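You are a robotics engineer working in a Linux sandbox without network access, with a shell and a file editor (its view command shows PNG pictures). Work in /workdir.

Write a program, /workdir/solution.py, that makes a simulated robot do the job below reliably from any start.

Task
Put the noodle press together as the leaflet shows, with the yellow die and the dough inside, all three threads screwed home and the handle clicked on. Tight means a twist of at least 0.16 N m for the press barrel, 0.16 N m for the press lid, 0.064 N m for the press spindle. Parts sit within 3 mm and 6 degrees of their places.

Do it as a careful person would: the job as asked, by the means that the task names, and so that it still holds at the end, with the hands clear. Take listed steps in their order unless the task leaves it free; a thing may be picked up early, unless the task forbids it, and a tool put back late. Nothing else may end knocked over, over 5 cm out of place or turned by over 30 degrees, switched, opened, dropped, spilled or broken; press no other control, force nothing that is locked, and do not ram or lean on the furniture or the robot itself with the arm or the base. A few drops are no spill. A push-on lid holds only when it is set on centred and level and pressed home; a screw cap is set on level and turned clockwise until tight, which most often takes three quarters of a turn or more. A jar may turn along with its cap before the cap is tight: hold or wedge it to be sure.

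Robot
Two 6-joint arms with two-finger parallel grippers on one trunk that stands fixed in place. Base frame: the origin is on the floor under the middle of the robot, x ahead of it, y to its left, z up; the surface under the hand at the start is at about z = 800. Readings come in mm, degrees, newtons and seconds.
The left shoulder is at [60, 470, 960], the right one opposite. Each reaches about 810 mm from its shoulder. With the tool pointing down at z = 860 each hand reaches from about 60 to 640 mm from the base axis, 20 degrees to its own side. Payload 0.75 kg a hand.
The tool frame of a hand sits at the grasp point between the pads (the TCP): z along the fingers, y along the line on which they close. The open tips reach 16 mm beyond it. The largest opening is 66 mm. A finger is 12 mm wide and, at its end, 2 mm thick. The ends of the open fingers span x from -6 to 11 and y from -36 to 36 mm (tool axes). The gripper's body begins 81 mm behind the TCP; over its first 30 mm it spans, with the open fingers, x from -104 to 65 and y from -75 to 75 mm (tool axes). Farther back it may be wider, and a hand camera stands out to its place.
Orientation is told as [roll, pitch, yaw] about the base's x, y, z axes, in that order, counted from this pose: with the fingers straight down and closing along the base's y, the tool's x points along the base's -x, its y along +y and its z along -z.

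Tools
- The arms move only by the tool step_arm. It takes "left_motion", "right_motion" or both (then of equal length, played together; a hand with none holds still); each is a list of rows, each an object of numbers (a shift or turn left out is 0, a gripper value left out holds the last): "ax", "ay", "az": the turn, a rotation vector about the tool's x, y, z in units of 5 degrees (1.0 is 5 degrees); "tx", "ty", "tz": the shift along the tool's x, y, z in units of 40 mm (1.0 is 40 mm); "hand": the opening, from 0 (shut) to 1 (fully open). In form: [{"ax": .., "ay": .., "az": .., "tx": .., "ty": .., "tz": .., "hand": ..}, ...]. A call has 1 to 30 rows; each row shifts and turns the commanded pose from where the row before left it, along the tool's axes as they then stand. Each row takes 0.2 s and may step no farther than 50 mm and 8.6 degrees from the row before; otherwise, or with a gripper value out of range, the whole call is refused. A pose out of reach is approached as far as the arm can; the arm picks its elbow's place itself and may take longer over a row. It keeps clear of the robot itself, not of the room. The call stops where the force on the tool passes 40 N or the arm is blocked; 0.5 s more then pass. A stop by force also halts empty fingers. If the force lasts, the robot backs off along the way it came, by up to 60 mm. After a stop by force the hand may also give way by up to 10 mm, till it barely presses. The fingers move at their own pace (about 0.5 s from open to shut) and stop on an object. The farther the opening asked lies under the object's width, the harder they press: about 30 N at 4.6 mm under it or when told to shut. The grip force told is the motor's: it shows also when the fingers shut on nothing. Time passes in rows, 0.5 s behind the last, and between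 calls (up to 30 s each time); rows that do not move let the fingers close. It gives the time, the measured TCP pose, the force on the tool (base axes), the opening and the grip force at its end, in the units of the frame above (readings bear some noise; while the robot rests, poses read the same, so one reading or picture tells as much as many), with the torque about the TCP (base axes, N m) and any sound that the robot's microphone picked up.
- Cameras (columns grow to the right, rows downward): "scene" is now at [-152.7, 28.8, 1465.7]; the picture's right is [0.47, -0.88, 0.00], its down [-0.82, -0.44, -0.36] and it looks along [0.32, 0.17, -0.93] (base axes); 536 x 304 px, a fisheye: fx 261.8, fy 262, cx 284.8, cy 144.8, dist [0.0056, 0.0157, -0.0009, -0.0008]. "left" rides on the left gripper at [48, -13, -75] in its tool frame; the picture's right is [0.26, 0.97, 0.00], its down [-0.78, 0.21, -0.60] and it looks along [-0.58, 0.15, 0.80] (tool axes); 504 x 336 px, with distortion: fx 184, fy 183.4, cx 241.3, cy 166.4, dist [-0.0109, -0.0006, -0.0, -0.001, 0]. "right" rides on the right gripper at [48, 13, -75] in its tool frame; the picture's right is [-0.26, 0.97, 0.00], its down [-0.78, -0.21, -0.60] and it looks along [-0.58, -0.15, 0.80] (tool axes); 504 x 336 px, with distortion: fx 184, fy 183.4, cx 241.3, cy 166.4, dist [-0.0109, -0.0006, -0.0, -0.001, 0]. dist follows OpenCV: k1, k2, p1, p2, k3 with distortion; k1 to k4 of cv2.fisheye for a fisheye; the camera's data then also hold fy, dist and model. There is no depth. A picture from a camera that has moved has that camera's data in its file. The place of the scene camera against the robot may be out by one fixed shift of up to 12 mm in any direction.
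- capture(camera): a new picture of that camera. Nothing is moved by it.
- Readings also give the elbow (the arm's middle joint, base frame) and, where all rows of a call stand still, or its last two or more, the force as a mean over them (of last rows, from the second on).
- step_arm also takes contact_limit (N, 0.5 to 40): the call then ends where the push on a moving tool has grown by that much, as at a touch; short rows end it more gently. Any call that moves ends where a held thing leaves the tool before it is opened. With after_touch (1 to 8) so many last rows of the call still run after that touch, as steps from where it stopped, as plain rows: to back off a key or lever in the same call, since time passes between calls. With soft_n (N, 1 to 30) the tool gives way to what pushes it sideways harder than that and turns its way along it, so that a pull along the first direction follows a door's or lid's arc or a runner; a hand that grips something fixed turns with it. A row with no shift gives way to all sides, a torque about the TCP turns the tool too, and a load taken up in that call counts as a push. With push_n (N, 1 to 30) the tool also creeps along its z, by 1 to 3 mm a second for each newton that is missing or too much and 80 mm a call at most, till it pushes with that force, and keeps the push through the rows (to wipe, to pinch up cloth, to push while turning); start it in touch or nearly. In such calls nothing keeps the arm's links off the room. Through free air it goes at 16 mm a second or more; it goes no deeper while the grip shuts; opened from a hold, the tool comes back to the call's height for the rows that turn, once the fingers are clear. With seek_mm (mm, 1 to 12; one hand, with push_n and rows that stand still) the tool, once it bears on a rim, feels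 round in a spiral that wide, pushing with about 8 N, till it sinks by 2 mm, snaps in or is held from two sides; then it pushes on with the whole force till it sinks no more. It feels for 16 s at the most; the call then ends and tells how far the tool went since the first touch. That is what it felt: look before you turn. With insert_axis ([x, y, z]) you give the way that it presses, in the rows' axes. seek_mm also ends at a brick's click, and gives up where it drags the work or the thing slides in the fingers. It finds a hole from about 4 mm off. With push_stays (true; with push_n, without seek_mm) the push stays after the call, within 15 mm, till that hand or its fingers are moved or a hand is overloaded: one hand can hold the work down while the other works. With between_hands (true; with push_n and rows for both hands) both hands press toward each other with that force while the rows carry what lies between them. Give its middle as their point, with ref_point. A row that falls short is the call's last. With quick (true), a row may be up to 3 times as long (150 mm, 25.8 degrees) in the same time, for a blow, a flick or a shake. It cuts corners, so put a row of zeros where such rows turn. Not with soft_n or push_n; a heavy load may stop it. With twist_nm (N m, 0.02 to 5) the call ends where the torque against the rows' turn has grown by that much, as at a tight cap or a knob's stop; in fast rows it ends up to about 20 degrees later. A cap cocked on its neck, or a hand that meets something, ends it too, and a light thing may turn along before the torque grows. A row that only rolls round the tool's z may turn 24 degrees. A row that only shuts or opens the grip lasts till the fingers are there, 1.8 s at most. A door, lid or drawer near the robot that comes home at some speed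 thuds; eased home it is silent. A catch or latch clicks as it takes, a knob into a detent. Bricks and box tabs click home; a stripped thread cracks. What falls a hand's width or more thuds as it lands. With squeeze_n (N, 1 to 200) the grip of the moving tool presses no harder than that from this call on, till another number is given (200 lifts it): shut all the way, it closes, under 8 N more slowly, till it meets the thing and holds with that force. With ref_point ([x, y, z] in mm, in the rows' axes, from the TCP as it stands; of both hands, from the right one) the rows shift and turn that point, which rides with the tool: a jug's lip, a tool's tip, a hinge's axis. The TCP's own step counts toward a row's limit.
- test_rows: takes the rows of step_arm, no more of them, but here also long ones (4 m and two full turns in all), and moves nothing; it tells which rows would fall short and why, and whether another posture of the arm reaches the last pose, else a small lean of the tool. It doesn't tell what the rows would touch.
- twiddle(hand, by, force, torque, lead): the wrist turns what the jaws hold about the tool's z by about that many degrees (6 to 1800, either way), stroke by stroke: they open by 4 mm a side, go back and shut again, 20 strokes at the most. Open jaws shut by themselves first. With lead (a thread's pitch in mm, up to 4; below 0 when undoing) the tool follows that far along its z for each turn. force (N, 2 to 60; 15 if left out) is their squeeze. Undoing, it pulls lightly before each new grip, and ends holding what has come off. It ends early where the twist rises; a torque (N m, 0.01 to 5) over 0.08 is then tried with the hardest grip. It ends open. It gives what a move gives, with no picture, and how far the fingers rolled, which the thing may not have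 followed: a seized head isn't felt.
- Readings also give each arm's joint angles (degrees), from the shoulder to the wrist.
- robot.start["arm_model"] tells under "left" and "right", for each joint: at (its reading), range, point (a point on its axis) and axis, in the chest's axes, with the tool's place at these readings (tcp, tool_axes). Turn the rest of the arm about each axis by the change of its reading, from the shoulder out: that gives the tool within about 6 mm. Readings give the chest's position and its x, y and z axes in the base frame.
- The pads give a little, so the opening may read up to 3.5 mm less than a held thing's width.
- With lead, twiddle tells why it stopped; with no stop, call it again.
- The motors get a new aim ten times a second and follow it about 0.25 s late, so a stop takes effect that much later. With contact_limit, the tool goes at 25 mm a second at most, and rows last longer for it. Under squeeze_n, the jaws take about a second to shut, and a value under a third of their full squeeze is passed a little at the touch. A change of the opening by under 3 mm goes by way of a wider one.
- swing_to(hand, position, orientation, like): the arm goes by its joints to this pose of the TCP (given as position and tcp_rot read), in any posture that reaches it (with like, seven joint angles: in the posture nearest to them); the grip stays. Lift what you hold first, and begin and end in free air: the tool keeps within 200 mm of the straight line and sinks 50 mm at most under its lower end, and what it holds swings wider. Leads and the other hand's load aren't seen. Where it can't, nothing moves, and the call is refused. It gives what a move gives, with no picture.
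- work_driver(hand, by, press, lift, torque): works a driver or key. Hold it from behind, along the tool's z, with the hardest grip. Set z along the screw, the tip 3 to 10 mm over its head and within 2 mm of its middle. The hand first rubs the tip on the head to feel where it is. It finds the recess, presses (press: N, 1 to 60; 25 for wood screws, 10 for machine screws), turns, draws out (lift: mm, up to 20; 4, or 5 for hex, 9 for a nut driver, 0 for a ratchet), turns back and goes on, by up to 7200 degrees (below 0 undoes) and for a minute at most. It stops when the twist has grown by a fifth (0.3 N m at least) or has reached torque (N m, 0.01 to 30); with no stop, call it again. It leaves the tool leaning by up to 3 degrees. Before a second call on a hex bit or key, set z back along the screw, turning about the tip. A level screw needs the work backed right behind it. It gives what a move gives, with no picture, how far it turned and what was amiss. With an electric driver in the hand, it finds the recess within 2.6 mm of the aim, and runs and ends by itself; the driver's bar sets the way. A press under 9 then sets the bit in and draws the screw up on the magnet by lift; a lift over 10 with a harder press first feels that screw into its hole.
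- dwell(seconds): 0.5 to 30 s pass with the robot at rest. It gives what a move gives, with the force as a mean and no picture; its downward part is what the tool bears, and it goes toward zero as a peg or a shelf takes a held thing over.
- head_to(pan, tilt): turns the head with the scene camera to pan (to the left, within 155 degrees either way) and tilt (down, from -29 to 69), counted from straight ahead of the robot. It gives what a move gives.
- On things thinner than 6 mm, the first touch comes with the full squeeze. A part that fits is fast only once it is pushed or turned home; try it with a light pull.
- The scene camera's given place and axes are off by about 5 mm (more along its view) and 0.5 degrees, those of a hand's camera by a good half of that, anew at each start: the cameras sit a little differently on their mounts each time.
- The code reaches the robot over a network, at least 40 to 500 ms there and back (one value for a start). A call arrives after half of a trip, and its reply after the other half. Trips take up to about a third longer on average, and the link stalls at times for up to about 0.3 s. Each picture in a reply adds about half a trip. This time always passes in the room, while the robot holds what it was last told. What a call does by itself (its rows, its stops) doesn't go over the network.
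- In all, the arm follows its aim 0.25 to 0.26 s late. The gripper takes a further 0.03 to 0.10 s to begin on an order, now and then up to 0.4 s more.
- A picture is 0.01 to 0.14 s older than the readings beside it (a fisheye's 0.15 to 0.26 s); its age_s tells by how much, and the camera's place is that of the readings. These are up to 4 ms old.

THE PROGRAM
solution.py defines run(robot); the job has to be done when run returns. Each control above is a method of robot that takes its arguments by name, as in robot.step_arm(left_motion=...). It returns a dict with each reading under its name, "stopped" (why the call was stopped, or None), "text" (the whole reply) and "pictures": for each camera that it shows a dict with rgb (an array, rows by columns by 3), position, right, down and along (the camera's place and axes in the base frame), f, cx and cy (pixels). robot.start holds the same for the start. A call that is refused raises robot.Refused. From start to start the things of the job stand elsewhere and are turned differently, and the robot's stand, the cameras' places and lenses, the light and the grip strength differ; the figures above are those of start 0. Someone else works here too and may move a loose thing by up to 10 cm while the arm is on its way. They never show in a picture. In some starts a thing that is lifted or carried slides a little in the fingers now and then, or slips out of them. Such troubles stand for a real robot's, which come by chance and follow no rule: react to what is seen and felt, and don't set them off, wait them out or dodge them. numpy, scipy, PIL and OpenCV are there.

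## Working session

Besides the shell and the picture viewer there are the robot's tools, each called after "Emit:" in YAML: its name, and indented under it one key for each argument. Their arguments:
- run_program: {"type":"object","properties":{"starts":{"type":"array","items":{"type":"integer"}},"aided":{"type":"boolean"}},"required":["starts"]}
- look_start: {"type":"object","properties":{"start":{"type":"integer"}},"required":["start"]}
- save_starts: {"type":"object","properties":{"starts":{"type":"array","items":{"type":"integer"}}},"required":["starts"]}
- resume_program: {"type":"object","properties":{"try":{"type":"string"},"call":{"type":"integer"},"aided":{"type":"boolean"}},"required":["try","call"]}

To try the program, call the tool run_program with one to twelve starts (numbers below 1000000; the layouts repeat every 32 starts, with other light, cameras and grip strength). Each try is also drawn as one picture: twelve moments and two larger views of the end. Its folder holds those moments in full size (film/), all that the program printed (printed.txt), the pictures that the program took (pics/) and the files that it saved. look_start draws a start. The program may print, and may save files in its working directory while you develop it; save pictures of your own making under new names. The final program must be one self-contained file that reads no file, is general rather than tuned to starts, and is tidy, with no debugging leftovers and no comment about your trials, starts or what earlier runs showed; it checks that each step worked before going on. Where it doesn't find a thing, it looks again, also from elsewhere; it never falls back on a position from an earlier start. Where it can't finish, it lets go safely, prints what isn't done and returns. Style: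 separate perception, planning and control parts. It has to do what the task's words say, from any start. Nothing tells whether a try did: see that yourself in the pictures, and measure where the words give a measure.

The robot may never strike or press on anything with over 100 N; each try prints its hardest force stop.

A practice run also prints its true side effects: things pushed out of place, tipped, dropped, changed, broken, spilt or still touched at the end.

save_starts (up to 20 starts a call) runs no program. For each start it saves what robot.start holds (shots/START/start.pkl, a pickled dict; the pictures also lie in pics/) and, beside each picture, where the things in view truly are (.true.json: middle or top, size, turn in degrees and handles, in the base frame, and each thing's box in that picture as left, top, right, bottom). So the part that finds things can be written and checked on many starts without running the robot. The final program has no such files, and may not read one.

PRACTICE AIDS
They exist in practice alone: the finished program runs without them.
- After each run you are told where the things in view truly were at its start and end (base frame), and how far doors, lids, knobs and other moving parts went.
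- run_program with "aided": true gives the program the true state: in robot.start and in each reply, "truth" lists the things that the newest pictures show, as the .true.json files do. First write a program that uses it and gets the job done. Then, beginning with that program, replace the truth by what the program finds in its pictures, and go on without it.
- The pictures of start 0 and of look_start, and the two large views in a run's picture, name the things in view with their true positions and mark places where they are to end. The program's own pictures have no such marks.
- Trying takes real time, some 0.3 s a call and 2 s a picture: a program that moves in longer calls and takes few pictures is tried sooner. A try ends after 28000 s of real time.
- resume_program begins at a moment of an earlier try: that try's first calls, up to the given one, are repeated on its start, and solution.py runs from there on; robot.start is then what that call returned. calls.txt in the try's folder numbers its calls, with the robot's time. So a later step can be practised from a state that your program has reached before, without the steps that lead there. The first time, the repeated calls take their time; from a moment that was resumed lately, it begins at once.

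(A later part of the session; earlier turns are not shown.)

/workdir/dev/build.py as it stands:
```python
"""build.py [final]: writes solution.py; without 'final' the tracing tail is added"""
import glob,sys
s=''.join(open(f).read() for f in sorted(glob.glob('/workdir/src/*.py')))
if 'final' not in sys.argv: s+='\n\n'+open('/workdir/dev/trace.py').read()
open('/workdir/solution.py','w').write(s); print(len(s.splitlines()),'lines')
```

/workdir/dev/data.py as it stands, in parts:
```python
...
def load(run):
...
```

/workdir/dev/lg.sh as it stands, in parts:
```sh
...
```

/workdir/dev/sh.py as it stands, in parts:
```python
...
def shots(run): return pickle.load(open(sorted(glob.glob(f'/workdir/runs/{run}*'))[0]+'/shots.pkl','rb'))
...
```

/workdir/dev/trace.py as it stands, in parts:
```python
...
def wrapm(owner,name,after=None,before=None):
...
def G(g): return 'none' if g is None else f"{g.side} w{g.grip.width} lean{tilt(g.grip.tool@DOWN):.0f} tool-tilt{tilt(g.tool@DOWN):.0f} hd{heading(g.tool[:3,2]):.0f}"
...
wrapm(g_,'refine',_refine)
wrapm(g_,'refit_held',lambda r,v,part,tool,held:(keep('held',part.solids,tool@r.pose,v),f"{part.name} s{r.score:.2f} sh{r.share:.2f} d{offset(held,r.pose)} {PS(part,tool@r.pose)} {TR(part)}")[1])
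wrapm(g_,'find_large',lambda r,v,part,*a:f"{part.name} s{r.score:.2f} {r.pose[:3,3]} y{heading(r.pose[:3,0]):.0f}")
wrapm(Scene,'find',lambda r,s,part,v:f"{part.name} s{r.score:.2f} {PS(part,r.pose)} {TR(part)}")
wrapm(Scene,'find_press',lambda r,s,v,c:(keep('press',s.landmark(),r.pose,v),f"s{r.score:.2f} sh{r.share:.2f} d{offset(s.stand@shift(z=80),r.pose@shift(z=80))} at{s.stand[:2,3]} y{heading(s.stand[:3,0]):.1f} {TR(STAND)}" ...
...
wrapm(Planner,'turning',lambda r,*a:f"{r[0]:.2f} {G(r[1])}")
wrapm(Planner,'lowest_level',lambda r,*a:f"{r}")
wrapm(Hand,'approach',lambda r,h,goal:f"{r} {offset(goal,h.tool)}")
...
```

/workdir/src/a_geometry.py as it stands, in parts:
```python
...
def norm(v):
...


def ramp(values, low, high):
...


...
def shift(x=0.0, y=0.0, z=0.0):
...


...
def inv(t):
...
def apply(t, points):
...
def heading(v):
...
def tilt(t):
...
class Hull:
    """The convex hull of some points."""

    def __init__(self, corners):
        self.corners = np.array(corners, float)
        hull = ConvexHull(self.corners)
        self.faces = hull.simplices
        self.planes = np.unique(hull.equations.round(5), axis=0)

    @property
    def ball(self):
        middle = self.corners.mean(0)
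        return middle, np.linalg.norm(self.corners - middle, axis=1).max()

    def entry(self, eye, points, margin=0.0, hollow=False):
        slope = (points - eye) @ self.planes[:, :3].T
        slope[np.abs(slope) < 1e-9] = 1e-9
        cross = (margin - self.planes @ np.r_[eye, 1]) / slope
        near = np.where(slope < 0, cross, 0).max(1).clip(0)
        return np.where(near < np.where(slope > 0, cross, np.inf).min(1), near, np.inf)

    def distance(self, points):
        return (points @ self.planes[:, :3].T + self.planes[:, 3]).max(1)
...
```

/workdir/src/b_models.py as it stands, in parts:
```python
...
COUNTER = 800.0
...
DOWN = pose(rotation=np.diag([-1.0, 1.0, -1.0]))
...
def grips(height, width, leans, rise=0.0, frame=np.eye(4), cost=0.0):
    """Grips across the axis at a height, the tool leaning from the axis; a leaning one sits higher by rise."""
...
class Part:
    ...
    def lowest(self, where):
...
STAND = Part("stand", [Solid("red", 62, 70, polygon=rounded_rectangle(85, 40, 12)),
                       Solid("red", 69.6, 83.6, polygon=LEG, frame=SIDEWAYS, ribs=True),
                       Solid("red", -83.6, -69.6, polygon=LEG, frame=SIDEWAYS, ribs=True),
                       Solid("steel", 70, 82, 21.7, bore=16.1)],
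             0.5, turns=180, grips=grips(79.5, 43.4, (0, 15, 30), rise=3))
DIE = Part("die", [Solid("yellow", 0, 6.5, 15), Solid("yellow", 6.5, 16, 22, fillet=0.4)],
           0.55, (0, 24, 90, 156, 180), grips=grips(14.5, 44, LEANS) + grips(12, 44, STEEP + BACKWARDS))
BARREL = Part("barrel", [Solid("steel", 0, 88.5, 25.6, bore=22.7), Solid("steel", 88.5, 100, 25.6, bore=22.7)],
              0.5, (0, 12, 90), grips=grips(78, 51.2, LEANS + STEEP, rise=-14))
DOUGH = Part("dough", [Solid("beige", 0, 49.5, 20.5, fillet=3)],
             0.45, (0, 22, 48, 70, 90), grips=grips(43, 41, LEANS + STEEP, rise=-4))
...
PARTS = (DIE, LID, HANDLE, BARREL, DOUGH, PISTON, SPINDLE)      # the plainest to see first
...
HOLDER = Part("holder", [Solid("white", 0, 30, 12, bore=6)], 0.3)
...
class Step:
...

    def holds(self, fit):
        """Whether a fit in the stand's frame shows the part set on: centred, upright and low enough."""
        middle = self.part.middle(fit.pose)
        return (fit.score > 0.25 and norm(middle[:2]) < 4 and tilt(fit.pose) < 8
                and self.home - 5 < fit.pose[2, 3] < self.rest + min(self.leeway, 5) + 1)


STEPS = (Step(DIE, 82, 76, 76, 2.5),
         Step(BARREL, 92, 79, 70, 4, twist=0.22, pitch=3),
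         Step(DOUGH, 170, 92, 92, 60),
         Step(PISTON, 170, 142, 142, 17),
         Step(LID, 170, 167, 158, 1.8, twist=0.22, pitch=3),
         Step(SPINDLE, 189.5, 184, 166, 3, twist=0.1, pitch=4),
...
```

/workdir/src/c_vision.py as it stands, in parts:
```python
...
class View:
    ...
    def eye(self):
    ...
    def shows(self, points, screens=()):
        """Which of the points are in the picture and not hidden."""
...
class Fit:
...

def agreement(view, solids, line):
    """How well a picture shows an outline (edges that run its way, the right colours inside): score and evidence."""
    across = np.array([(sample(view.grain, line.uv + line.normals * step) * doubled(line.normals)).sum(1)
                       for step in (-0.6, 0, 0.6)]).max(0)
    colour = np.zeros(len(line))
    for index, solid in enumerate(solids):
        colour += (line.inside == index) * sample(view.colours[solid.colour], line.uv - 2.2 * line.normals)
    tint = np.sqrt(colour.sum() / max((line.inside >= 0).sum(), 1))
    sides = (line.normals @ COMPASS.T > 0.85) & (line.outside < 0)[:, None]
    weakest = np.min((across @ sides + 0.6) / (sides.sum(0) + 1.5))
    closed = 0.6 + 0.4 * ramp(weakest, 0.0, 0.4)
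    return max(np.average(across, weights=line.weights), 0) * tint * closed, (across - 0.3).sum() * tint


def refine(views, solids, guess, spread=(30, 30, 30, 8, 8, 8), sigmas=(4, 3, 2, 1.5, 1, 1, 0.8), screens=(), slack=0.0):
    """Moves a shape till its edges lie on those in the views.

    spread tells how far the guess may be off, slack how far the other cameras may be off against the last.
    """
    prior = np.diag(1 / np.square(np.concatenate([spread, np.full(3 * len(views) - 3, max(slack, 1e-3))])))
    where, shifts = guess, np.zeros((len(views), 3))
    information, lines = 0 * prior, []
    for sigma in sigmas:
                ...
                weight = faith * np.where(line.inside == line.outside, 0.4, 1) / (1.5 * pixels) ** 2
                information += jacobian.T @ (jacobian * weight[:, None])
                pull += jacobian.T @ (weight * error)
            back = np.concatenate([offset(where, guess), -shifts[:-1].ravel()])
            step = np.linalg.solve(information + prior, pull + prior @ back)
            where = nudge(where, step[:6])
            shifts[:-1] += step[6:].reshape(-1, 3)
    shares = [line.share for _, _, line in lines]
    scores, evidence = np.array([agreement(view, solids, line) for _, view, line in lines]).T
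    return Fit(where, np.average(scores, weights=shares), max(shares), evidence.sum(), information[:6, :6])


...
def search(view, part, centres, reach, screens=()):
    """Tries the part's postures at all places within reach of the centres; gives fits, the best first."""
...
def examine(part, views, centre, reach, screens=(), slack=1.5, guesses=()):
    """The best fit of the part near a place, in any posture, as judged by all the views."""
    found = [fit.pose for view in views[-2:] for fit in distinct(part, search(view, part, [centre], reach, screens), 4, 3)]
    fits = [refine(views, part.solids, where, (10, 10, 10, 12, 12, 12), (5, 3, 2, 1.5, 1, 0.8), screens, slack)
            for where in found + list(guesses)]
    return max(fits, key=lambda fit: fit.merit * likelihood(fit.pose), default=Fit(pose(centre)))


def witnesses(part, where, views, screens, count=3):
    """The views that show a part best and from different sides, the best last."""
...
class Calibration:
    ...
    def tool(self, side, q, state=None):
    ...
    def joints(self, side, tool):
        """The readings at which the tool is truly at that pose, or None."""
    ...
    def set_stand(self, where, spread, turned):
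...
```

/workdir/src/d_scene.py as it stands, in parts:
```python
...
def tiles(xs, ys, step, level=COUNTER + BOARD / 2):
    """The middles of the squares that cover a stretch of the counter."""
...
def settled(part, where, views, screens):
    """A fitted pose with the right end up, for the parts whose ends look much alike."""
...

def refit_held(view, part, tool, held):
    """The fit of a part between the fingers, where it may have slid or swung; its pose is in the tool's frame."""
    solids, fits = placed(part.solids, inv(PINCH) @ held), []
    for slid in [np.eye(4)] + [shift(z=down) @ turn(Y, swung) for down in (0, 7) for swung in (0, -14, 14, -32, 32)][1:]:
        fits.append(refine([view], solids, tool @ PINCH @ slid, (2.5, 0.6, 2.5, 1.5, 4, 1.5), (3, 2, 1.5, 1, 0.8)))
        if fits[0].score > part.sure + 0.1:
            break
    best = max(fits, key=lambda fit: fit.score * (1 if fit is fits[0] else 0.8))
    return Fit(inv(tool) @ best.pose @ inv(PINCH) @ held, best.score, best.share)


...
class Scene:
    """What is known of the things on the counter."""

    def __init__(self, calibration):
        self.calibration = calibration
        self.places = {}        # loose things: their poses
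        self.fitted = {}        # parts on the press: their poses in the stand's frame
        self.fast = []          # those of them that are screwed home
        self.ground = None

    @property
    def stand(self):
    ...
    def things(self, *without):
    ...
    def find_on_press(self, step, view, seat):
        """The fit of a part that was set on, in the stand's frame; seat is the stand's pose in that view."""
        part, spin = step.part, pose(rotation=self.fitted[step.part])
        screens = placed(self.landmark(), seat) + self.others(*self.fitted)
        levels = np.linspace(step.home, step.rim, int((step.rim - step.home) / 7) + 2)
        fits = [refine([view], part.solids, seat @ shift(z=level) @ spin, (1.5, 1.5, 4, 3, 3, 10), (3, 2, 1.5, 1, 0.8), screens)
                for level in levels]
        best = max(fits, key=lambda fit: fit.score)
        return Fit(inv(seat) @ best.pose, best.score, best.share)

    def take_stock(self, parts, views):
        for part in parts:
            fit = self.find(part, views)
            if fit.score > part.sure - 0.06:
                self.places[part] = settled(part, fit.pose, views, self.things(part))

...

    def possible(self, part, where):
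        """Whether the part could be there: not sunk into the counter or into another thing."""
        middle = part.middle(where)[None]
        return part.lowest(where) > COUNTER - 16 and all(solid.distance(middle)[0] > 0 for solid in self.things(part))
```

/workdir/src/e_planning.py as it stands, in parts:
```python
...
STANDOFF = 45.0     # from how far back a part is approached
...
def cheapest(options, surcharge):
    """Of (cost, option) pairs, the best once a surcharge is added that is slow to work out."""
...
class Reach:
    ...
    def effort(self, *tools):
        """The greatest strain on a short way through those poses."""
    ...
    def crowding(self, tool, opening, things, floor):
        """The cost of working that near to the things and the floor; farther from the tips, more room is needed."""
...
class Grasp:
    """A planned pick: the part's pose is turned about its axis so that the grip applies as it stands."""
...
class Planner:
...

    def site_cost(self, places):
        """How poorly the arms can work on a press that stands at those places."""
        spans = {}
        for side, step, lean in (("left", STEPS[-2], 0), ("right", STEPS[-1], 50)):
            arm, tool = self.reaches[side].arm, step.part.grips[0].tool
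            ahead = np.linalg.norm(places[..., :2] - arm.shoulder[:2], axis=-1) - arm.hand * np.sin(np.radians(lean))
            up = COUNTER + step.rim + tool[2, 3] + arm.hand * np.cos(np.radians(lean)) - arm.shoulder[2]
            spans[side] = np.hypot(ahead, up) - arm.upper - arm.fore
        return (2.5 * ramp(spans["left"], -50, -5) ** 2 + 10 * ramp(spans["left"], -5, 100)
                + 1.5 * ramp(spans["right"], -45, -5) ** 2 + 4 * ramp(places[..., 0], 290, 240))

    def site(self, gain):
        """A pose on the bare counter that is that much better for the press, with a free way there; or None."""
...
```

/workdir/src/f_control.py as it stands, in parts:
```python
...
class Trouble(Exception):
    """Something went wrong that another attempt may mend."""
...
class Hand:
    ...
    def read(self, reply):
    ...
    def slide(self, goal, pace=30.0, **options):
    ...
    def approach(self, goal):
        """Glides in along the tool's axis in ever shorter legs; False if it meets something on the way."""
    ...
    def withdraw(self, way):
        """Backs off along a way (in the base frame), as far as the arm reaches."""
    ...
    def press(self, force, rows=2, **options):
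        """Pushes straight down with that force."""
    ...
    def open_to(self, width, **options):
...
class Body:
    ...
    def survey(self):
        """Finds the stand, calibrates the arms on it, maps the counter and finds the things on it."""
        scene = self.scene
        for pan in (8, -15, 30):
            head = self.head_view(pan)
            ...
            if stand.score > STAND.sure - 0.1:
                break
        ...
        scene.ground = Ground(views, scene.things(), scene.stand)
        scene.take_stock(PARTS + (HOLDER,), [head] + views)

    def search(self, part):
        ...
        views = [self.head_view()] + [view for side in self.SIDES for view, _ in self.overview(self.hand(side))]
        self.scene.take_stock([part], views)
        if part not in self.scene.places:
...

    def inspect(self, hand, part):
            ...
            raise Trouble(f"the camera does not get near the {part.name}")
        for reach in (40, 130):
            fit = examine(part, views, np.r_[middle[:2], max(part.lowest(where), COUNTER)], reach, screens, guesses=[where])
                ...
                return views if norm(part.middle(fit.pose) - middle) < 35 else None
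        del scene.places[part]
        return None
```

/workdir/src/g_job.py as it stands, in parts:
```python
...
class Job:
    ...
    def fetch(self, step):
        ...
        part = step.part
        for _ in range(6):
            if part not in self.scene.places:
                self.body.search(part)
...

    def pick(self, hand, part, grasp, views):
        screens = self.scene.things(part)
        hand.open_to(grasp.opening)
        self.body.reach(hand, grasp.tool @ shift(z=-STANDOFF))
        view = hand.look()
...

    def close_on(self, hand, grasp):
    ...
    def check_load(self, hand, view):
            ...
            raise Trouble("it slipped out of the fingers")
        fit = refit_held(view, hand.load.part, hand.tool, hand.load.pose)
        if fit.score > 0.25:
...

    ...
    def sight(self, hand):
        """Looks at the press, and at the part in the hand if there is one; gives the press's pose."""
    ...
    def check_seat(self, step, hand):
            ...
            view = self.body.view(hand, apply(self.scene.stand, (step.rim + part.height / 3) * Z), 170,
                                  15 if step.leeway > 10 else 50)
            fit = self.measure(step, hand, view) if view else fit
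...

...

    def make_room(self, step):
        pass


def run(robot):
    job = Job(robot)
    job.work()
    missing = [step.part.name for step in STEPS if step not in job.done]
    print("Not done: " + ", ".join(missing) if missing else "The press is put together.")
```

View /workdir/dev/m.png

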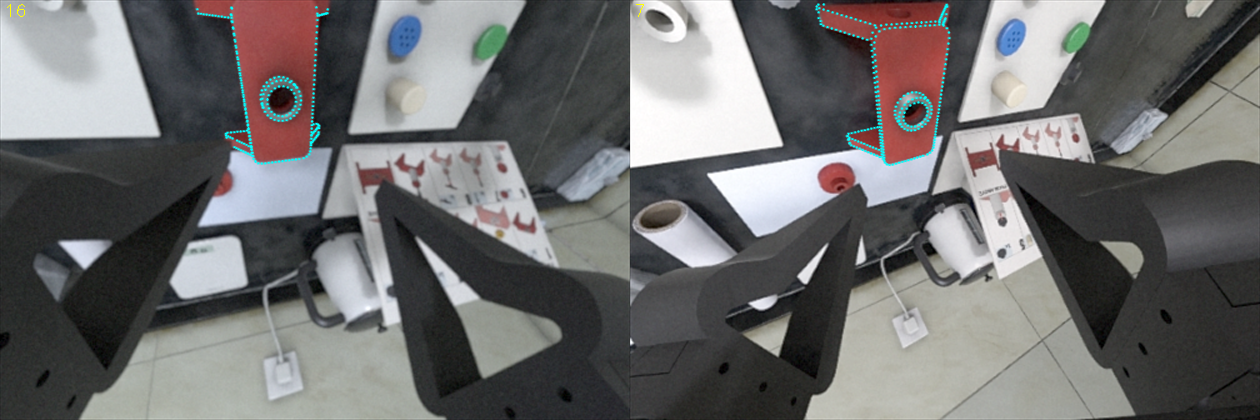

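```bash
cd /workdir; cat > dev/ed.py <<'EOF'
import glob
def sub(old,new,count=1):
    hits=[f for f in glob.glob('/workdir/src/*.py')+['/workdir/dev/trace.py'] if old in open(f).read()]
    assert len(hits)==1,(hits,old)
    s=open(hits[0]).read(); assert s.count(old)==count,(s.count(old),old)
    open(hits[0],'w').write(s.replace(old,new))
def between(a,b,new):
    hits=[f for f in glob.glob('/workdir/src/*.py') if a in open(f).read()]
    assert len(hits)==1,(hits,a)
    s=open(hits[0]).read(); assert s.count(a)==1,a; i=s.index(a); j=s.index(b,i) if b else len(s)
    open(hits[0],'w').write(s[:i]+new+s[j:])
EOF
cd dev; python3 - <<'EOF'
from ed import *
sub('''def agreement(view, solids, line):
    """How well a picture shows an outline (edges that run its way, the right colours inside): score and evidence."""''',
'''def agreement(view, solids, line, strict):
    """How well a picture shows an outline (edges that run its way, the right colours inside): score and evidence.

    With strict, the outline also has to show on every side.
    """''')
sub("closed = 0.6 + 0.4 * ramp(weakest, 0.0, 0.4)","closed = 0.6 + 0.4 * ramp(weakest, 0.0, 0.4) if strict else 1.0")
sub("sigmas=(4, 3, 2, 1.5, 1, 1, 0.8), screens=(), slack=0.0):","sigmas=(4, 3, 2, 1.5, 1, 1, 0.8), screens=(), slack=0.0,\n           strict=False):")
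sub("agreement(view, solids, line) for","agreement(view, solids, line, strict) for")
sub("(5, 3, 2, 1.5, 1, 0.8), screens, slack)","(5, 3, 2, 1.5, 1, 0.8), screens, slack, strict=True)")
sub("             0.5, turns=180, grips=grips(79.5","             0.55, turns=180, grips=grips(79.5")
sub("def refit_held(view, part, tool, held):","def refit_held(view, part, tool, held, screens):")
sub("(2.5, 0.6, 2.5, 1.5, 4, 1.5), (3, 2, 1.5, 1, 0.8)))","(2.5, 0.6, 2.5, 1.5, 4, 1.5), (3, 2, 1.5, 1, 0.8), screens))")
sub("fit = refit_held(view, hand.load.part, hand.tool, hand.load.pose)","fit = refit_held(view, hand.load.part, hand.tool, hand.load.pose, self.scene.things())")
sub("lambda r,v,part,tool,held:","lambda r,v,part,tool,held,*a:")
sub('''        levels = np.linspace(step.home, step.rim, int((step.rim - step.home) / 7) + 2)
''','''        levels = [step.home] if step.inside else np.linspace(step.home, step.rim, int((step.rim - step.home) / 7) + 2)
''')
sub('''    def holds(self, fit):''','''    @property
    def inside(self):
        """Whether the part goes into the barrel."""
        return self.rim - self.rest > 20

    def holds(self, fit):''')
sub("15 if step.leeway > 10 else 50)","15 if step.inside else 50)")
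between("    def take_stock(self","    def possible(self",'''    def take_stock(self, parts, searched, views):
        for part in parts:
            fit = self.find(part, searched, views)
            if fit.score > part.sure - self.DOUBT:
                self.places[part] = settled(part, fit.pose, views, self.things(part))

    def find(self, part, searched, views):
        """Looks for a part all over the counter: the searched views name places, and all views judge them."""
        screens, tried, best = self.things(part), [], Fit(np.eye(4))
        for view in searched:
            size = 180 if view.fisheye else 120
            centres = tiles((self.ground.edge - 10, self.ground.edge + 440), (-460, 660), size) + [apply(self.stand, 70 * Z)]
            centres = np.array(centres)[view.shows(np.array(centres)) | view.fisheye]
            fits = search(view, part, centres, size / 2, screens) if len(centres) else []
            first = len(tried)
            for fit in fits:
                middle = part.middle(fit.pose)
                if len(tried) >= first + (5 if view.fisheye else 3) or fit.score < 0.4 * fits[0].score:
                    break
                if any(norm(middle - other) < 40 for other in tried):
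                    continue
                tried.append(middle)
                seeing = witnesses(part, fit.pose, views, screens)
                if len(seeing) > 1:
                    fit = examine(part, seeing, np.r_[middle[:2], part.lowest(fit.pose)], 30, screens, slack=3)
                    if fit.score > best.score and self.possible(part, fit.pose):
                        best = fit
                    if best.score > part.sure + 0.12:
                        return best
            if best.score > part.sure - self.DOUBT:
                break
        return best

''')
sub('''    """What is known of the things on the counter."""
''','''    """What is known of the things on the counter."""
    DOUBT = 0.04        # a thing seen from afar may score that much less
''')
sub("lambda r,s,part,v:","lambda r,s,part,*v:")
sub("scene.take_stock(PARTS + (HOLDER,), [head] + views)","""wide = [view for side in self.SIDES for view, _ in shots[side][:4]]
        scene.take_stock(PARTS, [head] + wide, [head] + views)
        scene.take_stock([HOLDER], [head], [head] + views)""")
sub("self.scene.take_stock([part], views)","self.scene.take_stock([part], views, views)")
between("        for reach in (40, 130):","        del scene.places[part]\n        return None",'''        fit = examine(part, views, np.r_[middle[:2], max(part.lowest(where), COUNTER)], 60, screens, guesses=[where])
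        if fit.score > part.sure and scene.possible(part, fit.pose):
            scene.places[part] = settled(part, fit.pose, views, screens)
            return views if norm(part.middle(fit.pose) - middle) < 35 else None
''')
between("    def make_room(self","\n\ndef run",'''    def make_room(self, step):
        """Moves the press to where the arms can work on it, if it is out of their reach; the ring or the barrel is the handhold."""
        if step.part not in (DIE, DOUGH) or (goal := self.planner.site(1.0)) is None:
            return
        part, level = (STAND, 0) if step.part is DIE else (BARREL, STEPS[1].home)
        _, grasp = self.planner.shifting(part, level, goal)
        if grasp is None:
            return
        hand = self.body.hand(grasp.side)
        self.take_hold(hand, grasp)
        held = inv(hand.tool) @ self.scene.stand
        hand.slide(shift(z=18) @ hand.tool, 6, rest=1)
        hand.slide(shift(z=18) @ goal @ inv(held), 10, rest=1)
        hand.slide(shift(z=-5) @ goal @ inv(held), 4, contact_limit=12)
        self.calibration.set_stand(hand.tool @ held, 5, 4)
        hand.open_to(grasp.opening)
        hand.withdraw(-STANDOFF * hand.tool[:3, 2])
        self.sight(hand)

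    def take_hold(self, hand, grasp):
        """Closes the hand on the press."""
        hand.open_to(grasp.opening)
        ways = (grasp.tool @ shift(z=-back) for back in (STANDOFF, 35, 28, 20, 8))
        self.body.reach(hand, next(way for way in ways if hand.reach.joints(way) is not None))
        on_stand = inv(self.scene.stand) @ grasp.where
        grasp.where = self.sight(hand) @ on_stand
        if not hand.approach(grasp.tool):
            raise Trouble("the fingers met something on the way to it")
        self.close_on(hand, grasp)
''')
between("        hand.open_to(grasp.opening)\n        back = next(","        for _ in range(6):\n            reply",'''        self.take_hold(hand, grasp)
''')
sub('''    def site_cost(self''','''    def shifting(self, part, level, goal):
        """The cost and the grasp for carrying the press to a goal by the part at that level."""
        stand, others = self.scene.stand, self.scene.others(*self.scene.fitted)
        options = []
        for (side, reach), spin, grip in product(self.reaches.items(), self.TURNS, part.grips):
            grasp = Grasp(side, stand @ shift(z=level) @ spin, grip)
            tools = grasp.tool, grasp.tool @ shift(z=-STANDOFF), shift(z=20) @ goal @ inv(stand) @ grasp.tool
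            if tilt(grasp.tool @ DOWN) < 45:
                options.append((grip.cost + reach.effort(*tools), grasp))
        return cheapest(options, lambda grasp: sum(
            self.reaches[grasp.side].crowding(where @ inv(stand) @ grasp.tool, grasp.opening, others, lambda points: COUNTER)
            for where in (stand, goal)))

    def site_cost(self''')
sub("wrapm(Planner,'lowest_level'","wrapm(Planner,'shifting',lambda r,*a:f\"{r[0]:.2f} {G(r[1])}\")\nwrapm(Planner,'site',lambda r,s,g:f\"now {s.site_cost(s.scene.stand[:3,3]):.2f} \"+('stay' if r is None else f\"to {r[:2,3]} y{heading(r[:3,0]):.0f} {s.site_cost(r[:3,3]):.2f}\"))\nwrapm(Planner,'lowest_level'")
EOF
cd ..; python3 dev/build.py; python3 -c "import solution"
```

```text
2211 lines
```

Emit:
run_program:
  starts: [13,17,12,14]
  aided: true

```text
start 13: the program ran to its end; ended at 871 s after 339 calls; force stops 0; side effects: none; picture: runs/023_start13/film.png
truly, at the start (base frame, mm): noodle press stand middle [343.0, 189.0, 841.0], turned 6.0 degrees; yellow noodle die middle [213.0, 371.0, 813.0], turned 96.0 degrees; dough log middle [345.0, 385.0, 835.0], turned 81.0 degrees; press piston middle [330.0, 569.0, 817.0], turned -12.0 degrees; press barrel middle [243.0, -44.0, 860.0], turned 65.0 degrees; press lid middle [501.0, 100.0, 816.0], turned 18.0 degrees; press spindle middle [239.0, 74.0, 846.0], turned -150.0 degrees; press handle middle [273.0, -184.0, 826.0], turned 52.0 degrees; blue noodle die middle [277.0, 360.0, 818.0], turned -87.0 degrees; carton flap middle [702.0, -490.0, 824.0], turned to 0.0 degrees (shut 0.0, open 170.0); white draining board middle [319.0, 437.0, 805.0], turned -87.0 degrees; full tissue pack middle [661.0, -296.0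, 836.0]; green noodle die middle [270.0, 510.0, 818.0], turned -87.0 degrees; noodle press leaflet middle [540.0, 535.0, 933.0], turned -90.0 degrees; food bag carton middle [780.0, -439.0, 826.0], turned -147.0 degrees
truly, at the end (base frame, mm): noodle press stand middle [343.0, 189.0, 841.0], turned 6.0 degrees; press barrel middle [343.0, 189.0, 920.0], turned 90.0 degrees; press lid middle [343.0, 189.0, 974.0], turned 76.0 degrees; press spindle middle [343.0, 189.0, 1013.0], turned -143.0 degrees; press handle middle [193.0, -55.0, 816.0], turned 80.0 degrees; green noodle die middle [270.0, 510.0, 818.0], turned -87.0 degrees; blue noodle die middle [277.0, 360.0, 818.0], turned -87.0 degrees; white draining board middle [319.0, 437.0, 805.0], turned -87.0 degrees; noodle press leaflet middle [540.0, 535.0, 933.0], turned -90.0 degrees
truly, parts that move: carton flap turns from 0 (shut) to 170 (open) degrees: 0 at the start, 0 to 0 on the way, 0 at the end; kettle switch turns from 0 (shut) to 14 (open) degrees: 0 at the start, 0 to 0 on the way, 0 at the end; kitchen scale tare button slides from 0 (shut) to 2 (open) mm: -0 at the start, -0 to -0 on the way, -0 at the end; kettle lid turns from 0 (shut) to 82 (open) degrees: -0 at the start, -0 to -0 on the way, -0 at the end
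[383] lid: the fingers met something on the way to it
[405] lid: the fingers met something on the way to it
[757] handle: there is no way to grasp it
[775] handle: there is no way to grasp it
[793] handle: there is no way to grasp it
[812] handle: there is no way to grasp it
[832] handle: there is no way to grasp it
[851] handle: there is no way to grasp it
[870] Not done: handle

start 17: the program ran to its end; ended at 778 s after 315 calls; force stops 0; side effects: none; picture: runs/023_start17/film.png
truly, at the start (base frame, mm): noodle press stand middle [358.0, 49.0, 841.0], turned 0.0 degrees; yellow noodle die middle [321.0, 498.0, 808.0], turned -138.0 degrees; dough log middle [259.0, 327.0, 835.0], turned 126.0 degrees; press piston middle [325.0, 191.0, 818.0], turned 61.0 degrees; press barrel middle [570.0, -7.0, 850.0], turned 25.0 degrees; press lid middle [361.0, -132.0, 825.0], turned -65.0 degrees; press spindle middle [350.0, -260.0, 856.0], turned -98.0 degrees; press handle middle [307.0, -349.0, 816.0], turned -19.0 degrees; white draining board middle [317.0, -170.0, 820.0], turned -91.0 degrees; blue noodle die middle [261.0, 250.0, 818.0], turned -93.0 degrees; white draining board middle [310.0, 323.0, 805.0], turned -93.0 degrees; green noodle die middle [269.0, 400.0, 818.0], turned -93.0 degrees; large folded baking paper sheet middle [532.0, 25.0, 800.0], its own corners [[453.0, -155.0, 800.0], [453.0, -155.0, 800.0], [452.0, 205.0, 800.0], [452.0, 205.0, 800.0]], 52% lying open; noodle press leaflet middle [526.0, 454.0, 933.0], turned -91.0 degrees; kettle switch middle [653.0, 233.0, 838.0], turned to 0.0 degrees (shut 0.0, open 14.0); kitchen scale tare button middle [677.0, -109.0, 819.0], slid to -0.0 (shut 0.0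, open 2.0)
truly, at the end (base frame, mm): noodle press stand middle [321.0, 75.0, 841.0], turned 4.0 degrees; press piston middle [321.0, 75.0, 954.0], turned 2.0 degrees; press barrel middle [321.0, 75.0, 920.0], turned 1.0 degrees; press lid middle [321.0, 75.0, 974.0], turned -79.0 degrees; press spindle middle [313.0, -13.0, 846.0], turned 165.0 degrees; press handle middle [307.0, -349.0, 816.0], turned -19.0 degrees; green noodle die middle [269.0, 400.0, 818.0], turned -93.0 degrees; noodle press leaflet middle [526.0, 454.0, 933.0], turned -91.0 degrees; white draining board middle [310.0, 323.0, 805.0], turned -93.0 degrees; blue noodle die middle [261.0, 250.0, 818.0], turned -93.0 degrees; white draining board middle [317.0, -170.0, 820.0], turned -91.0 degrees
truly, parts that move: kettle switch turns from 0 (shut) to 14 (open) degrees: 0 at the start, 0 to 0 on the way, 0 at the end; kitchen scale tare button slides from 0 (shut) to 2 (open) mm: -0 at the start, -0 to -0 on the way, -0 at the end; kettle lid turns from 0 (shut) to 82 (open) degrees: -0 at the start, -0 to -0 on the way, -0 at the end
[615] spindle: it does not go on
[642] spindle: it does not go on
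[670] spindle: it does not go on
[699] spindle: it does not go on
[726] spindle: it does not go on
[753] spindle: it does not go on
[778] Not done: spindle, handle

start 12: the program ran to its end; ended at 230 s after 100 calls; force stops 0; side effects: noodle die flat is still touched; picture: runs/023_start12/film.png
truly, at the start (base frame, mm): noodle press stand middle [463.0, 94.0, 841.0], turned 92.0 degrees; yellow noodle die middle [340.0, 63.0, 808.0], turned 94.0 degrees; dough log middle [494.0, 294.0, 835.0], turned -70.0 degrees; press piston middle [451.0, 452.0, 819.0], turned -83.0 degrees; press barrel middle [499.0, -358.0, 850.0], turned 160.0 degrees; press lid middle [389.0, -153.0, 825.0], turned 1.0 degrees; press spindle middle [487.0, -154.0, 856.0], turned -170.0 degrees; press handle middle [500.0, -40.0, 816.0], turned 173.0 degrees; blue noodle die middle [373.0, 243.0, 818.0], turned -85.0 degrees; white draining board middle [425.0, -175.0, 820.0], turned -90.0 degrees; white draining board middle [411.0, 322.0, 805.0], turned -85.0 degrees; green noodle die middle [360.0, 393.0, 818.0], turned -85.0 degrees; large folded baking paper sheet middle [632.0, 25.0, 800.0], its own corners [[553.0, -155.0, 800.0], [553.0, -155.0, 800.0], [552.0, 205.0, 800.0], [552.0, 205.0, 800.0]], 52% lying open
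truly, at the end (base frame, mm): noodle press stand middle [398.0, 93.0, 841.0], turned 95.0 degrees; yellow noodle die middle [382.0, 95.0, 1100.0], turned 147.0 degrees; press piston middle [451.0, 452.0, 819.0], turned -83.0 degrees; press barrel middle [499.0, -358.0, 850.0], turned 160.0 degrees; press lid middle [389.0, -153.0, 825.0], turned 1.0 degrees; press spindle middle [487.0, -154.0, 856.0], turned -170.0 degrees; press handle middle [500.0, -40.0, 816.0], turned 173.0 degrees; blue noodle die middle [373.0, 243.0, 818.0], turned -85.0 degrees; white draining board middle [411.0, 322.0, 805.0], turned -85.0 degrees; white draining board middle [425.0, -175.0, 820.0], turned -90.0 degrees; large folded baking paper sheet middle [632.0, 25.0, 800.0], its own corners [[553.0, -155.0, 800.0], [553.0, -155.0, 800.0], [552.0, 205.0, 800.0], [552.0, 205.0, 800.0]], 52% lying open; green noodle die middle [360.0, 393.0, 818.0], turned -85.0 degrees
truly, parts that move: kettle switch turns from 0 (shut) to 14 (open) degrees: 0 at the start, 0 to 0 on the way, 0 at the end; kettle lid turns from 0 (shut) to 82 (open) degrees: -0 at the start, -0 to -0 on the way, -0 at the end; right wide cupboard door turns from 0 (shut) to 108 (open) degrees: 0 at the start, 0 to 0 on the way, 0 at the end
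[133] die: there is no way to grasp it
[197] die: there is no room to put it down
[202] die: there is no room to put it down
[205] die: there is no room to put it down
[208] die: there is no room to put it down
[212] die: there is no room to put it down
[216] clearing the hands: there is no room to put it down
[219] clearing the hands: there is no room to put it down
[221] clearing the hands: there is no room to put it down
[223] clearing the hands: there is no room to put it down
[226] clearing the hands: there is no room to put it down
[228] clearing the hands: there is no room to put it down
[230] Not done: die, barrel, dough, piston, lid, spindle, handle

start 14: the program ran to its end; ended at 241 s after 120 calls; force stops 0; side effects: none; picture: runs/023_start14/film.png
truly, at the start (base frame, mm): noodle press stand middle [486.0, 59.0, 841.0], turned -96.0 degrees; yellow noodle die middle [364.0, 283.0, 810.0], turned 178.0 degrees; dough log middle [518.0, 487.0, 825.0], turned -19.0 degrees; press piston middle [624.0, 157.0, 812.0], turned -129.0 degrees; press barrel middle [515.0, -351.0, 850.0], turned 129.0 degrees; press lid middle [396.0, -133.0, 824.0], turned 111.0 degrees; press spindle middle [496.0, -129.0, 856.0], turned 47.0 degrees; press handle middle [389.0, -336.0, 816.0], turned 71.0 degrees; blue noodle die middle [430.0, 240.0, 818.0], turned -90.0 degrees; white draining board middle [497.0, -170.0, 820.0], turned -91.0 degrees; white draining board middle [475.0, 315.0, 805.0], turned -90.0 degrees; green noodle die middle [430.0, 390.0, 818.0], turned -90.0 degrees
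truly, at the end (base frame, mm): noodle press stand middle [486.0, 59.0, 841.0], turned -96.0 degrees; yellow noodle die middle [486.0, 59.0, 884.0], turned -42.0 degrees; dough log middle [518.0, 487.0, 825.0], turned -19.0 degrees; press piston middle [624.0, 157.0, 812.0], turned -129.0 degrees; press barrel middle [486.0, 59.0, 929.0], turned -94.0 degrees; press lid middle [396.0, -133.0, 824.0], turned 111.0 degrees; press spindle middle [496.0, -129.0, 856.0], turned 47.0 degrees; press handle middle [389.0, -336.0, 816.0], turned 71.0 degrees; green noodle die middle [430.0, 390.0, 818.0], turned -90.0 degrees; white draining board middle [475.0, 315.0, 805.0], turned -90.0 degrees; blue noodle die middle [430.0, 240.0, 818.0], turned -90.0 degrees; dish cloth middle [249.0, 775.0, 811.0], its own corners [[196.0, 809.0, 801.0], [181.0, 741.0, 803.0], [276.0, 664.0, 803.0], [355.0, 872.0, 801.0]], 51% lying open
truly, parts that move: kettle switch turns from 0 (shut) to 14 (open) degrees: 0 at the start, 0 to 0 on the way, 0 at the end; kettle lid turns from 0 (shut) to 82 (open) degrees: -0 at the start, -0 to -0 on the way, -0 at the end; left wide cupboard door turns from 0 (shut) to 108 (open) degrees: 0 at the start, 0 to 0 on the way, 0 at the end; kitchen scale tare button slides from 0 (shut) to 2 (open) mm: -0 at the start, -0 to -0 on the way, -0 at the end; top drawer slides from 0 (shut) to 595 (open) mm: 0 at the start, 0 to 0 on the way, 0 at the end; carton flap turns from 0 (shut) to 170 (open) degrees: 0 at the start, 0 to 0 on the way, 0 at the end; second drawer slides from 0 (shut) to 595 (open) mm: 0 at the start, 0 to 0 on the way, 0 at the end; front dust tab turns from 0 (shut) to 150 (open) degrees: -0 at the start, -0 to -0 on the way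, -0 at the end
[222] barrel: the hand does not get over it to turn it
[225] barrel: the hand does not get over it to turn it
[229] barrel: the hand does not get over it to turn it
[232] barrel: the hand does not get over it to turn it
[235] barrel: the hand does not get over it to turn it
[237] barrel: the hand does not get over it to turn it
[241] Not done: barrel, dough, piston, lid, spindle, handle
```

```bash
cd /workdir; dev/lg.sh 023_start13 200 | sed -n '/carry_out piston/,$p' | grep -v 'contact: 8} .* o [0-9.]* [0-9.]* $\|^.\{0,5\}route [0-9]' | sed 's/ at\[.*//' | head -150
```

```text
> carry_out piston t=316.7 cpu=76
@48 examine piston r60 s0.64 [324.6 575.5 815.6] t18 T[330 569 817] t17 y-12 z-2 cpu0.9
direct 0.34 left w22 lean0 tool-tilt18 hd-84 cpu1.2
@49 refine pick n1 s0.75 sh1.00 d[0.7 -0.2 0.6 1 -2.6 -0] 
refine pick n3 s0.67 sh1.00 d[0 0 0 -0.1 0.4 0] 
approach True [0.5 0.2 0 -0.1 0 -0] 
@50 refit_held piston s0.51 sh0.75 d[-0.2 -0.3 0.2 -0.6 -0.1 -0] [324.5 574.5 868.4] t16 T[329 568 869] t17 y-12 z50 
> set_on piston t=340.6 cpu=80
@51 refit_held piston s0.57 sh0.75 d[-1.4 -0.8 1.5 -1.6 3.6 0] [340.4 196 996] t4 T[342 192 993] t3 y-157 z180 
find_press s0.76 sh0.66 d[0 -0.3 -0.4 -0.3 0.1 0.1]
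sight rel[-2.5 3.8 184.9] t4.4 
@52 refit_held piston s0.69 sh0.76 d[-1.4 -0.5 2 0 2.8 0.1] [340.1 195.4 989.3] t3 T[343 190 984] t3 y-157 z171 
find_press s0.78 sh0.69 d[-0.2 0 0.1 -0.3 0.1 -0]
sight rel[-2.3 3.1 177.7] t3.1 
lowest_level 154 
 #157 351.3 step {L: 6 contact: 4} [339 184.8 1002.1] [-2.1 -8.5 -47.2] F [-0.8 -0.7 2.2] T [-0.07 -0.11 -0.02] o 20.3 25.3 STOP1: touch
 #158 352.5 step {L: 5 contact: 4} [337.9 186.1 1001.6] [-2.1 -8.4 -47.1] F [0 0.9 -1.3] T [-0.1 -0.05 0.06] o 20.3 25.1 STOP2: touch
lower 173.1 (to 154) rel[-1.4 -1 173.1] 
@53 refit_held piston s0.68 sh0.76 d[-0.5 0.3 0.6 1.5 0.7 0.1] [340.8 193.9 985.2] t1 T[343 188 980] t6 y-157 z165 
find_press s0.77 sh0.68 d[0.1 0 -0.1 -0.3 0.2 0]
sight rel[-1.6 1.1 173.7] t1.6 
 #160 358 step {L: 2 push_n: 4 insert_: [0.11 -0.03 0.99] seek_mm: 4} [338 185 976.1] [-1.9 -6.9 -46.9] F [-0.8 -0.8 4.5] T [0.15 0.25 0.02] o 20.3 24.9 STOP2: it sank and bears again or is held from 
@54 refit_held piston s0.50 sh0.46 d[7.5 0 5.4 1.6 -36.8 0] [340.5 191.7 963] t35 T[343 188 955] t3 y-157 z141 
find_press s0.77 sh0.71 d[-0.3 -0.6 0.1 -0.2 0 -0.1]
sight rel[1.9 -5.9 153.5] t34.9 cpu0.6
> release 
@55 find_press s0.79 sh0.81 d[0.4 0.5 -0.3 -0.2 0.1 0.1]
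find_on_press piston s0.55 sh0.58 [-0.5 -0.6 144.7] t0.6 T[343 188 954] t0 y-157 z142 
> carry_out lid t=361.3 cpu=82
@57 examine lid r60 s0.86 [500.8 103.9 815.6] t1 T[501 100 816] t0 y18 z0 cpu1
direct 0.17 left w26 lean15 tool-tilt15 hd-43 cpu0.7
@58 refine pick n1 s0.87 sh1.00 d[1.9 0.6 -3 -0.2 0.6 0] 
refine pick n3 s0.88 sh1.00 d[0.2 0 -0.2 -0.4 -0.3 0] 
 #175 381.5 step {L: 1 contact: 8} [505.7 98 840.2] [-4.7 -16.9 -34.6] F [-0.1 0.1 3.1] T [-0.04 0.02 -0.01] o 44.1 0.1 STOP1: touch
 #176 382.7 step {L: 2 contact: 6} [504.6 98.5 843.5] [-4.7 -16.4 -34.7] F [-4.6 2.4 0] T [-0.06 -0.08 0.01] o 44.1 0 STOP2: touch
approach False [-4.5 1.5 -6.2 -0.2 -0.2 -0.4] 
PRINT 382.7 lid: the fingers met something on the way to it
> recover 
> carry_out lid t=386 cpu=85
@60 examine lid r60 s0.88 [504.7 101.1 815.4] t1 T[505 97 816] t0 y18 z0 cpu1
direct 0.18 left w26 lean15 tool-tilt15 hd-8 cpu0.6
@61 refine pick n1 s0.85 sh1.00 d[1.3 0.8 -2.2 0.2 0.6 0] 
refine pick n3 s0.88 sh1.00 d[0.1 -0.1 -0.1 -1.1 0 0] 
 #190 403.8 step {L: 1 contact: 8} [504.4 96.8 838.1] [-4.7 -13.7 -1] F [-2.3 2.5 2.2] T [-0.12 -0.08 -0.01] o 44.1 0 STOP1: touch
 #191 404.9 step {L: 1 contact: 6} [505.7 95.4 838] [-5.1 -14.2 -1] F [2.4 -1.3 3] T [-0.04 0.11 -0.02] o 43.8 0 STOP1: touch
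approach False [-3.6 -1.2 -2.3 0.2 -0.5 -0.2] 
PRINT 404.9 lid: the fingers met something on the way to it
> recover 
> carry_out lid t=408.3 cpu=88
@63 examine lid r60 s0.85 [507.2 101.5 816.3] t0 T[507 96 816] t0 y18 z0 cpu1
direct 0.20 left w26 lean15 tool-tilt15 hd-88 cpu0.7
@64 refine pick n1 s0.87 sh1.00 d[1.6 0.1 -3.3 0 1.2 0] 
refine pick n3 s0.87 sh1.00 d[0.1 -0.1 -0.2 -0.3 0 -0] 
 #204 423.9 step {L: 2 contact: 8} [508.5 95.5 841.7] [-2.6 -18.3 -81.8] F [3.2 -1.8 0.8] T [0.05 0.05 -0.01] o 44.1 0.1 STOP2: touch
 #205 424.9 step {L: 1 contact: 6} [508 95.7 842] [-2.8 -18.2 -81.3] F [3.4 -3.1 0.2] T [-0.01 0.02 0.03] o 44.1 0 
 #206 426.8 step {L: 1 contact: 8} [509.6 94 841.6] [-2.2 -18.8 -81.6] F [2.9 -0.5 4.6] T [0.1 0.14 -0.03] o 44.1 0.1 STOP1: touch
 #207 427.8 step {L: 1 contact: 6} [507.1 95.3 841.6] [-2.8 -18.2 -81.7] F [-1.3 0.5 2.7] T [0.01 -0.03 -0.03] o 44.1 0.2 
approach True [-0.2 -1.4 -3.3 0.3 0.1 0.1] 
@65 refit_held lid s0.82 sh0.80 d[-1.7 -0.3 2.1 -0.7 0.6 0] [501.8 103.4 857.2] t2 T[502 99 858] t1 y21 z41 
> set_on lid t=430.9 cpu=92
@66 refit_held lid s0.72 sh0.80 d[-0.5 -0.4 0.6 -0.5 -0.1 0] [342.7 193.1 1012.2] t1 T[342 190 1013] t2 y72 z197 
find_press s0.74 sh0.51 d[-0.4 -0.5 1.4 -0.3 0.2 -0.3]
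sight rel[0.3 0.2 195.1] t1.2 
@67 refit_held lid s0.74 sh0.81 d[0.1 0 0 -0.3 0.4 -0] [341.6 192.5 992.1] t1 T[341 189 993] t1 y71 z177 
find_large stand s0.56 [341.3 192.1 801.4] y7 cpu0.8
find_press s0.69 sh0.40 d[-0.1 0 0.3 -0.3 -0.1 0]
sight rel[-1 -0.1 176] t1.2 cpu1.4
lowest_level 167 
 #216 440.3 step {L: 4 contact: 4} [339.2 185.6 1006.5] [-4.2 -17.1 -31.2] F [0.3 -0.8 -4] T [-0.36 -0.12 -0.04] o 23.5 24.8 STOP4: touch
 #217 441.4 step {L: 2 contact: 4} [339.2 185.5 1006.5] [-4.3 -16.6 -31.2] F [0.8 -0.3 -3.8] T [-0.18 -0.23 0.03] o 23.5 24.6 STOP2: touch
lower 166 (to 162) rel[0.6 0 166] 
@68 refit_held lid s0.73 sh0.80 d[-0.5 -0.5 -0.4 -1.1 1.3 0] [342.9 192.2 981.4] t2 T[343 189 983] t0 y73 z167 
find_press s0.72 sh0.35 d[-0.3 0 1 0 0.3 -0.3]
sight rel[-0.3 -0.3 164.7] t1.5 
> release 
@69 find_press s0.75 sh0.42 d[0 0.2 0.4 -0.4 -0.2 0.2]
find_on_press lid s0.80 sh0.98 [0.5 -0.9 164.9] t2.1 T[343 189 983] t0 y73 z167 
> screw lid t=444.4 cpu=95
turning 0.00 left w26 lean0 tool-tilt0 hd0 
@70 find_press s0.79 sh0.40 d[-0.5 0.4 -1 0 -0.6 0]
approach True [0.5 -0.4 -1.8 0 -0.4 -0.1] 
 #230 523.2 twid {hand: left by: 1800 force: 25 torque: 0.22 lead: 3} [338.1 185 996.6] [4.4 0.4 167.2] F [-1.1 1.2 -0.2] T [0.06 0.01 -0.01] o 58.9 0.1 {fingers rolled: 1050 strokes: 7}
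 #231 544.9 twid {hand: left by: 1800 force: 25 torque: 0.22 lead: 3} [338.9 185.3 996.4] [-4.5 -1.4 -25.8] F [2.1 -1.1 1.6] T [0.07 0.07 0.02] o 38.3 0.1 TWIST {fingers rolled: 51 strokes: 2}
@71 find_press s0.75 sh0.39 d[-0.6 -0.1 -0.6 0 -0.4 0]
find_on_press lid s0.70 sh0.98 [0.7 0.3 157.2] t0.5 T[343 189 974] t0 y78 z158 
> carry_out spindle t=547.4 cpu=95
@73 examine spindle r60 s0.38 [237.5 75.3 846.1] t1 T[239 74 846] t0 y-150 z0 cpu0.9
direct 0.00 left w26 lean0 tool-tilt0 hd-107 cpu1.3
@74 refine pick n1 s0.48 sh1.00 d[1.6 1.3 -0.9 0 -0.5 0] 
refine pick n3 s0.50 sh1.00 d[0.1 -0.2 -0.2 -0.2 0 -0] 
approach True [-0.2 0.7 0.3 0 0 0.1] 
@75 refit_held spindle s0.55 sh0.89 d[3.4 -0.8 -0.7 -0.9 -2.3 -0] [237.3 77 887.5] t2 T[236 77 889] t1 y-150 z43 
> set_on spindle t=569.4 cpu=100
@76 refit_held spindle s0.66 sh0.90 d[-3 -0.2 -0.5 -0.2 2.4 0] [343.2 193.6 1056.1] t2 T[342 189 1059] t2 y-131 z213 
find_press s0.79 sh0.75 d[0.2 0.5 -0.2 0 -0.1 0]
sight rel[-0.3 1.4 210.3] t2.3 
@77 refit_held spindle s0.65 sh0.90 d[-0.1 0.2 0 0.1 0.1 0] [340 192.7 1045.7] t0 T[339 189 1049] t1 y-132 z202 
find_press s0.77 sh0.75 d[0 -0.2 -0.1 -0.1 0.1 -0]
sight rel[-2.2 0 199.8] t0.2 
lowest_level 184 
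 #254 576.1 step {L: 4 contact: 4} [337.5 183.2 1069.7] [-2.7 -1.7 -48.4] F [-1.2 1 -2.1] T [-0.06 -0.11 0.02] o 24.4 24.9 STOP3: touch
 #255 577.3 step {L: 3 contact: 4} [339.2 183.6 1065.7] [-2.5 -2.2 -48.2] F [0.1 0.7 -4.7] T [-0.23 -0.1 -0.03] o 24.4 25.1 STOP3: touch
 #256 578.4 step {L: 2 contact: 4} [338.4 184.3 1065.7] [-2.6 -2.5 -48.1] F [-2.1 1.8 -3.4] T [-0.18 -0.14 0.01] o 24.4 24.9 STOP2: touch
lower 184 (to 179) rel[0.5 0.6 184] 
@78 refit_held spindle s0.65 sh0.85 d[-1 -0.6 -0.1 -0.4 0.8 0] [342.8 193.2 1029.7] t1 T[342 189 1033] t1 y-131 z187 
find_press s0.76 sh0.74 d[-0.1 0.2 -0.8 -0.2 0 -0]
sight rel[0.2 -0.2 184.4] t0.7 
> release 
@79 find_press s0.81 sh0.71 d[-0.1 0 -0.8 0.8 0.1 0.1]
find_on_press spindle s0.67 sh0.93 [0 1.1 184.9] t1 T[342 189 1033] t0 y-131 z187 
> screw spindle t=581 cpu=101
turning 0.00 left w26 lean0 tool-tilt0 hd0 
@80 find_press s0.81 sh0.72 d[0.1 0.2 -0.2 0.2 0 -0.1]
approach True [0.3 -0.5 1.1 0 0.1 -0.1] 
 #269 649.3 twid {hand: left by: 1800 force: 25 torque: 0.1 lead: 4} [337.7 186 1033.6] [3.7 -0.7 165.2] F [0.7 -1 0] T [-0.07 -0.01 0.01] o 58.6 0.1 {fingers rolled: 724 strokes: 7}
 #270 709.9 twid {hand: left by: 1800 force: 25 torque: 0.1 lead: 4} [339.1 185 1015.1] [-4.1 -0.8 -29.4] F [0.2 0.1 0.2] T [0.07 0 -0.02] o 31.6 0.1 TWIST {fingers rolled: 721 strokes: 7}
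@81 find_press s0.77 sh0.71 d[-0.1 -0.1 -0.3 0 0 0.1]
find_on_press spindle s0.59 sh0.84 [1.5 0.2 164.4] t0.5 T[343 189 1013] t0 y-143 z167 
> carry_out handle t=712.2 cpu=102
@83 examine handle r60 s0.73 [279.9 -180.4 824.8] t2 T[273 -184 826] t0 y52 z10 cpu1.2
direct inf none 
relay 3.16 right w24 lean30 tool-tilt30 hd-127 cpu2.2
@84 refine pick n1 s0.85 sh1.00 d[0 -1.2 0.6 -2.1 1 -0.8] 
refine pick n3 s0.78 sh1.00 d[0.1 -0.2 0 -0.6 -0.4 0.2] 
approach True [-0.8 -0.2 -2 -0.1 -0.3 -0] 
@85 refit_held handle s0.77 sh0.97 d[0.2 -0.3 0.3 -0.6 0.2 0] [280.2 -180 872.9] t1 T[273 -184 873] t1 y52 z57 
> put_down 
@86 refit_held handle s0.78 sh0.90 d[-0.4 -1.1 -0.3 -2.4 -3 0.4] [190.6 -38.8 851.6] t4 T[188 -40 853] t1 y45 z36 
 #292 745.5 step {R: 6 contact: 4} [201.1 -45.9 849.2] [4.6 36.8 40.7] F [-1.8 -3.2 -0.8] T [0.11 -0.01 -0.03] o 22.9 24.9 STOP3: touch (hand on the robots body)
 #293 746.9 step {R: 6 contact: 4} [201.2 -46.7 848] [4.8 37.1 41.2] F [-0.7 -2.1 0.2] T [0.08 -0.05 0] o 22.9 25.6 STOP3: touch (hand on the robots body)
 #294 748.1 step {R: 5 contact: 4} [201.3 -46.6 847.7] [5.1 37.1 41.5] F [3.6 8.1 2.1] T [-0.07 -0.01 0.11] o 22.9 25 STOP2: touch (hand on the robots body)
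lower 8.5 (to -10) rel[-0.5 -4.7 8.5] 
> release 
@88 examine handle r60 s0.52 [197.6 -50.6 815.3] t1 T[193 -55 816] t0 y80 z0 cpu1.2
direct inf none cpu0.9
relay inf none cpu7.9
PRINT 756.8 handle: there is no way to grasp it
> recover 
> carry_out handle t=770.1 cpu=120
@90 examine handle r60 s0.57 [199.2 -51.6 815.7] t7 T[193 -55 816] t0 y80 z0 cpu1.1
direct inf none cpu0.8
relay inf none cpu6.8
PRINT 775.4 handle: there is no way to grasp it
> recover 
> carry_out handle t=787.3 cpu=130
@92 examine handle r60 s0.54 [198.2 -50.9 816.4] t1 T[193 -55 816] t0 y80 z0 cpu1.1
direct inf none cpu0.9
relay inf none cpu8.1
PRINT 793 handle: there is no way to grasp it
> recover 
```

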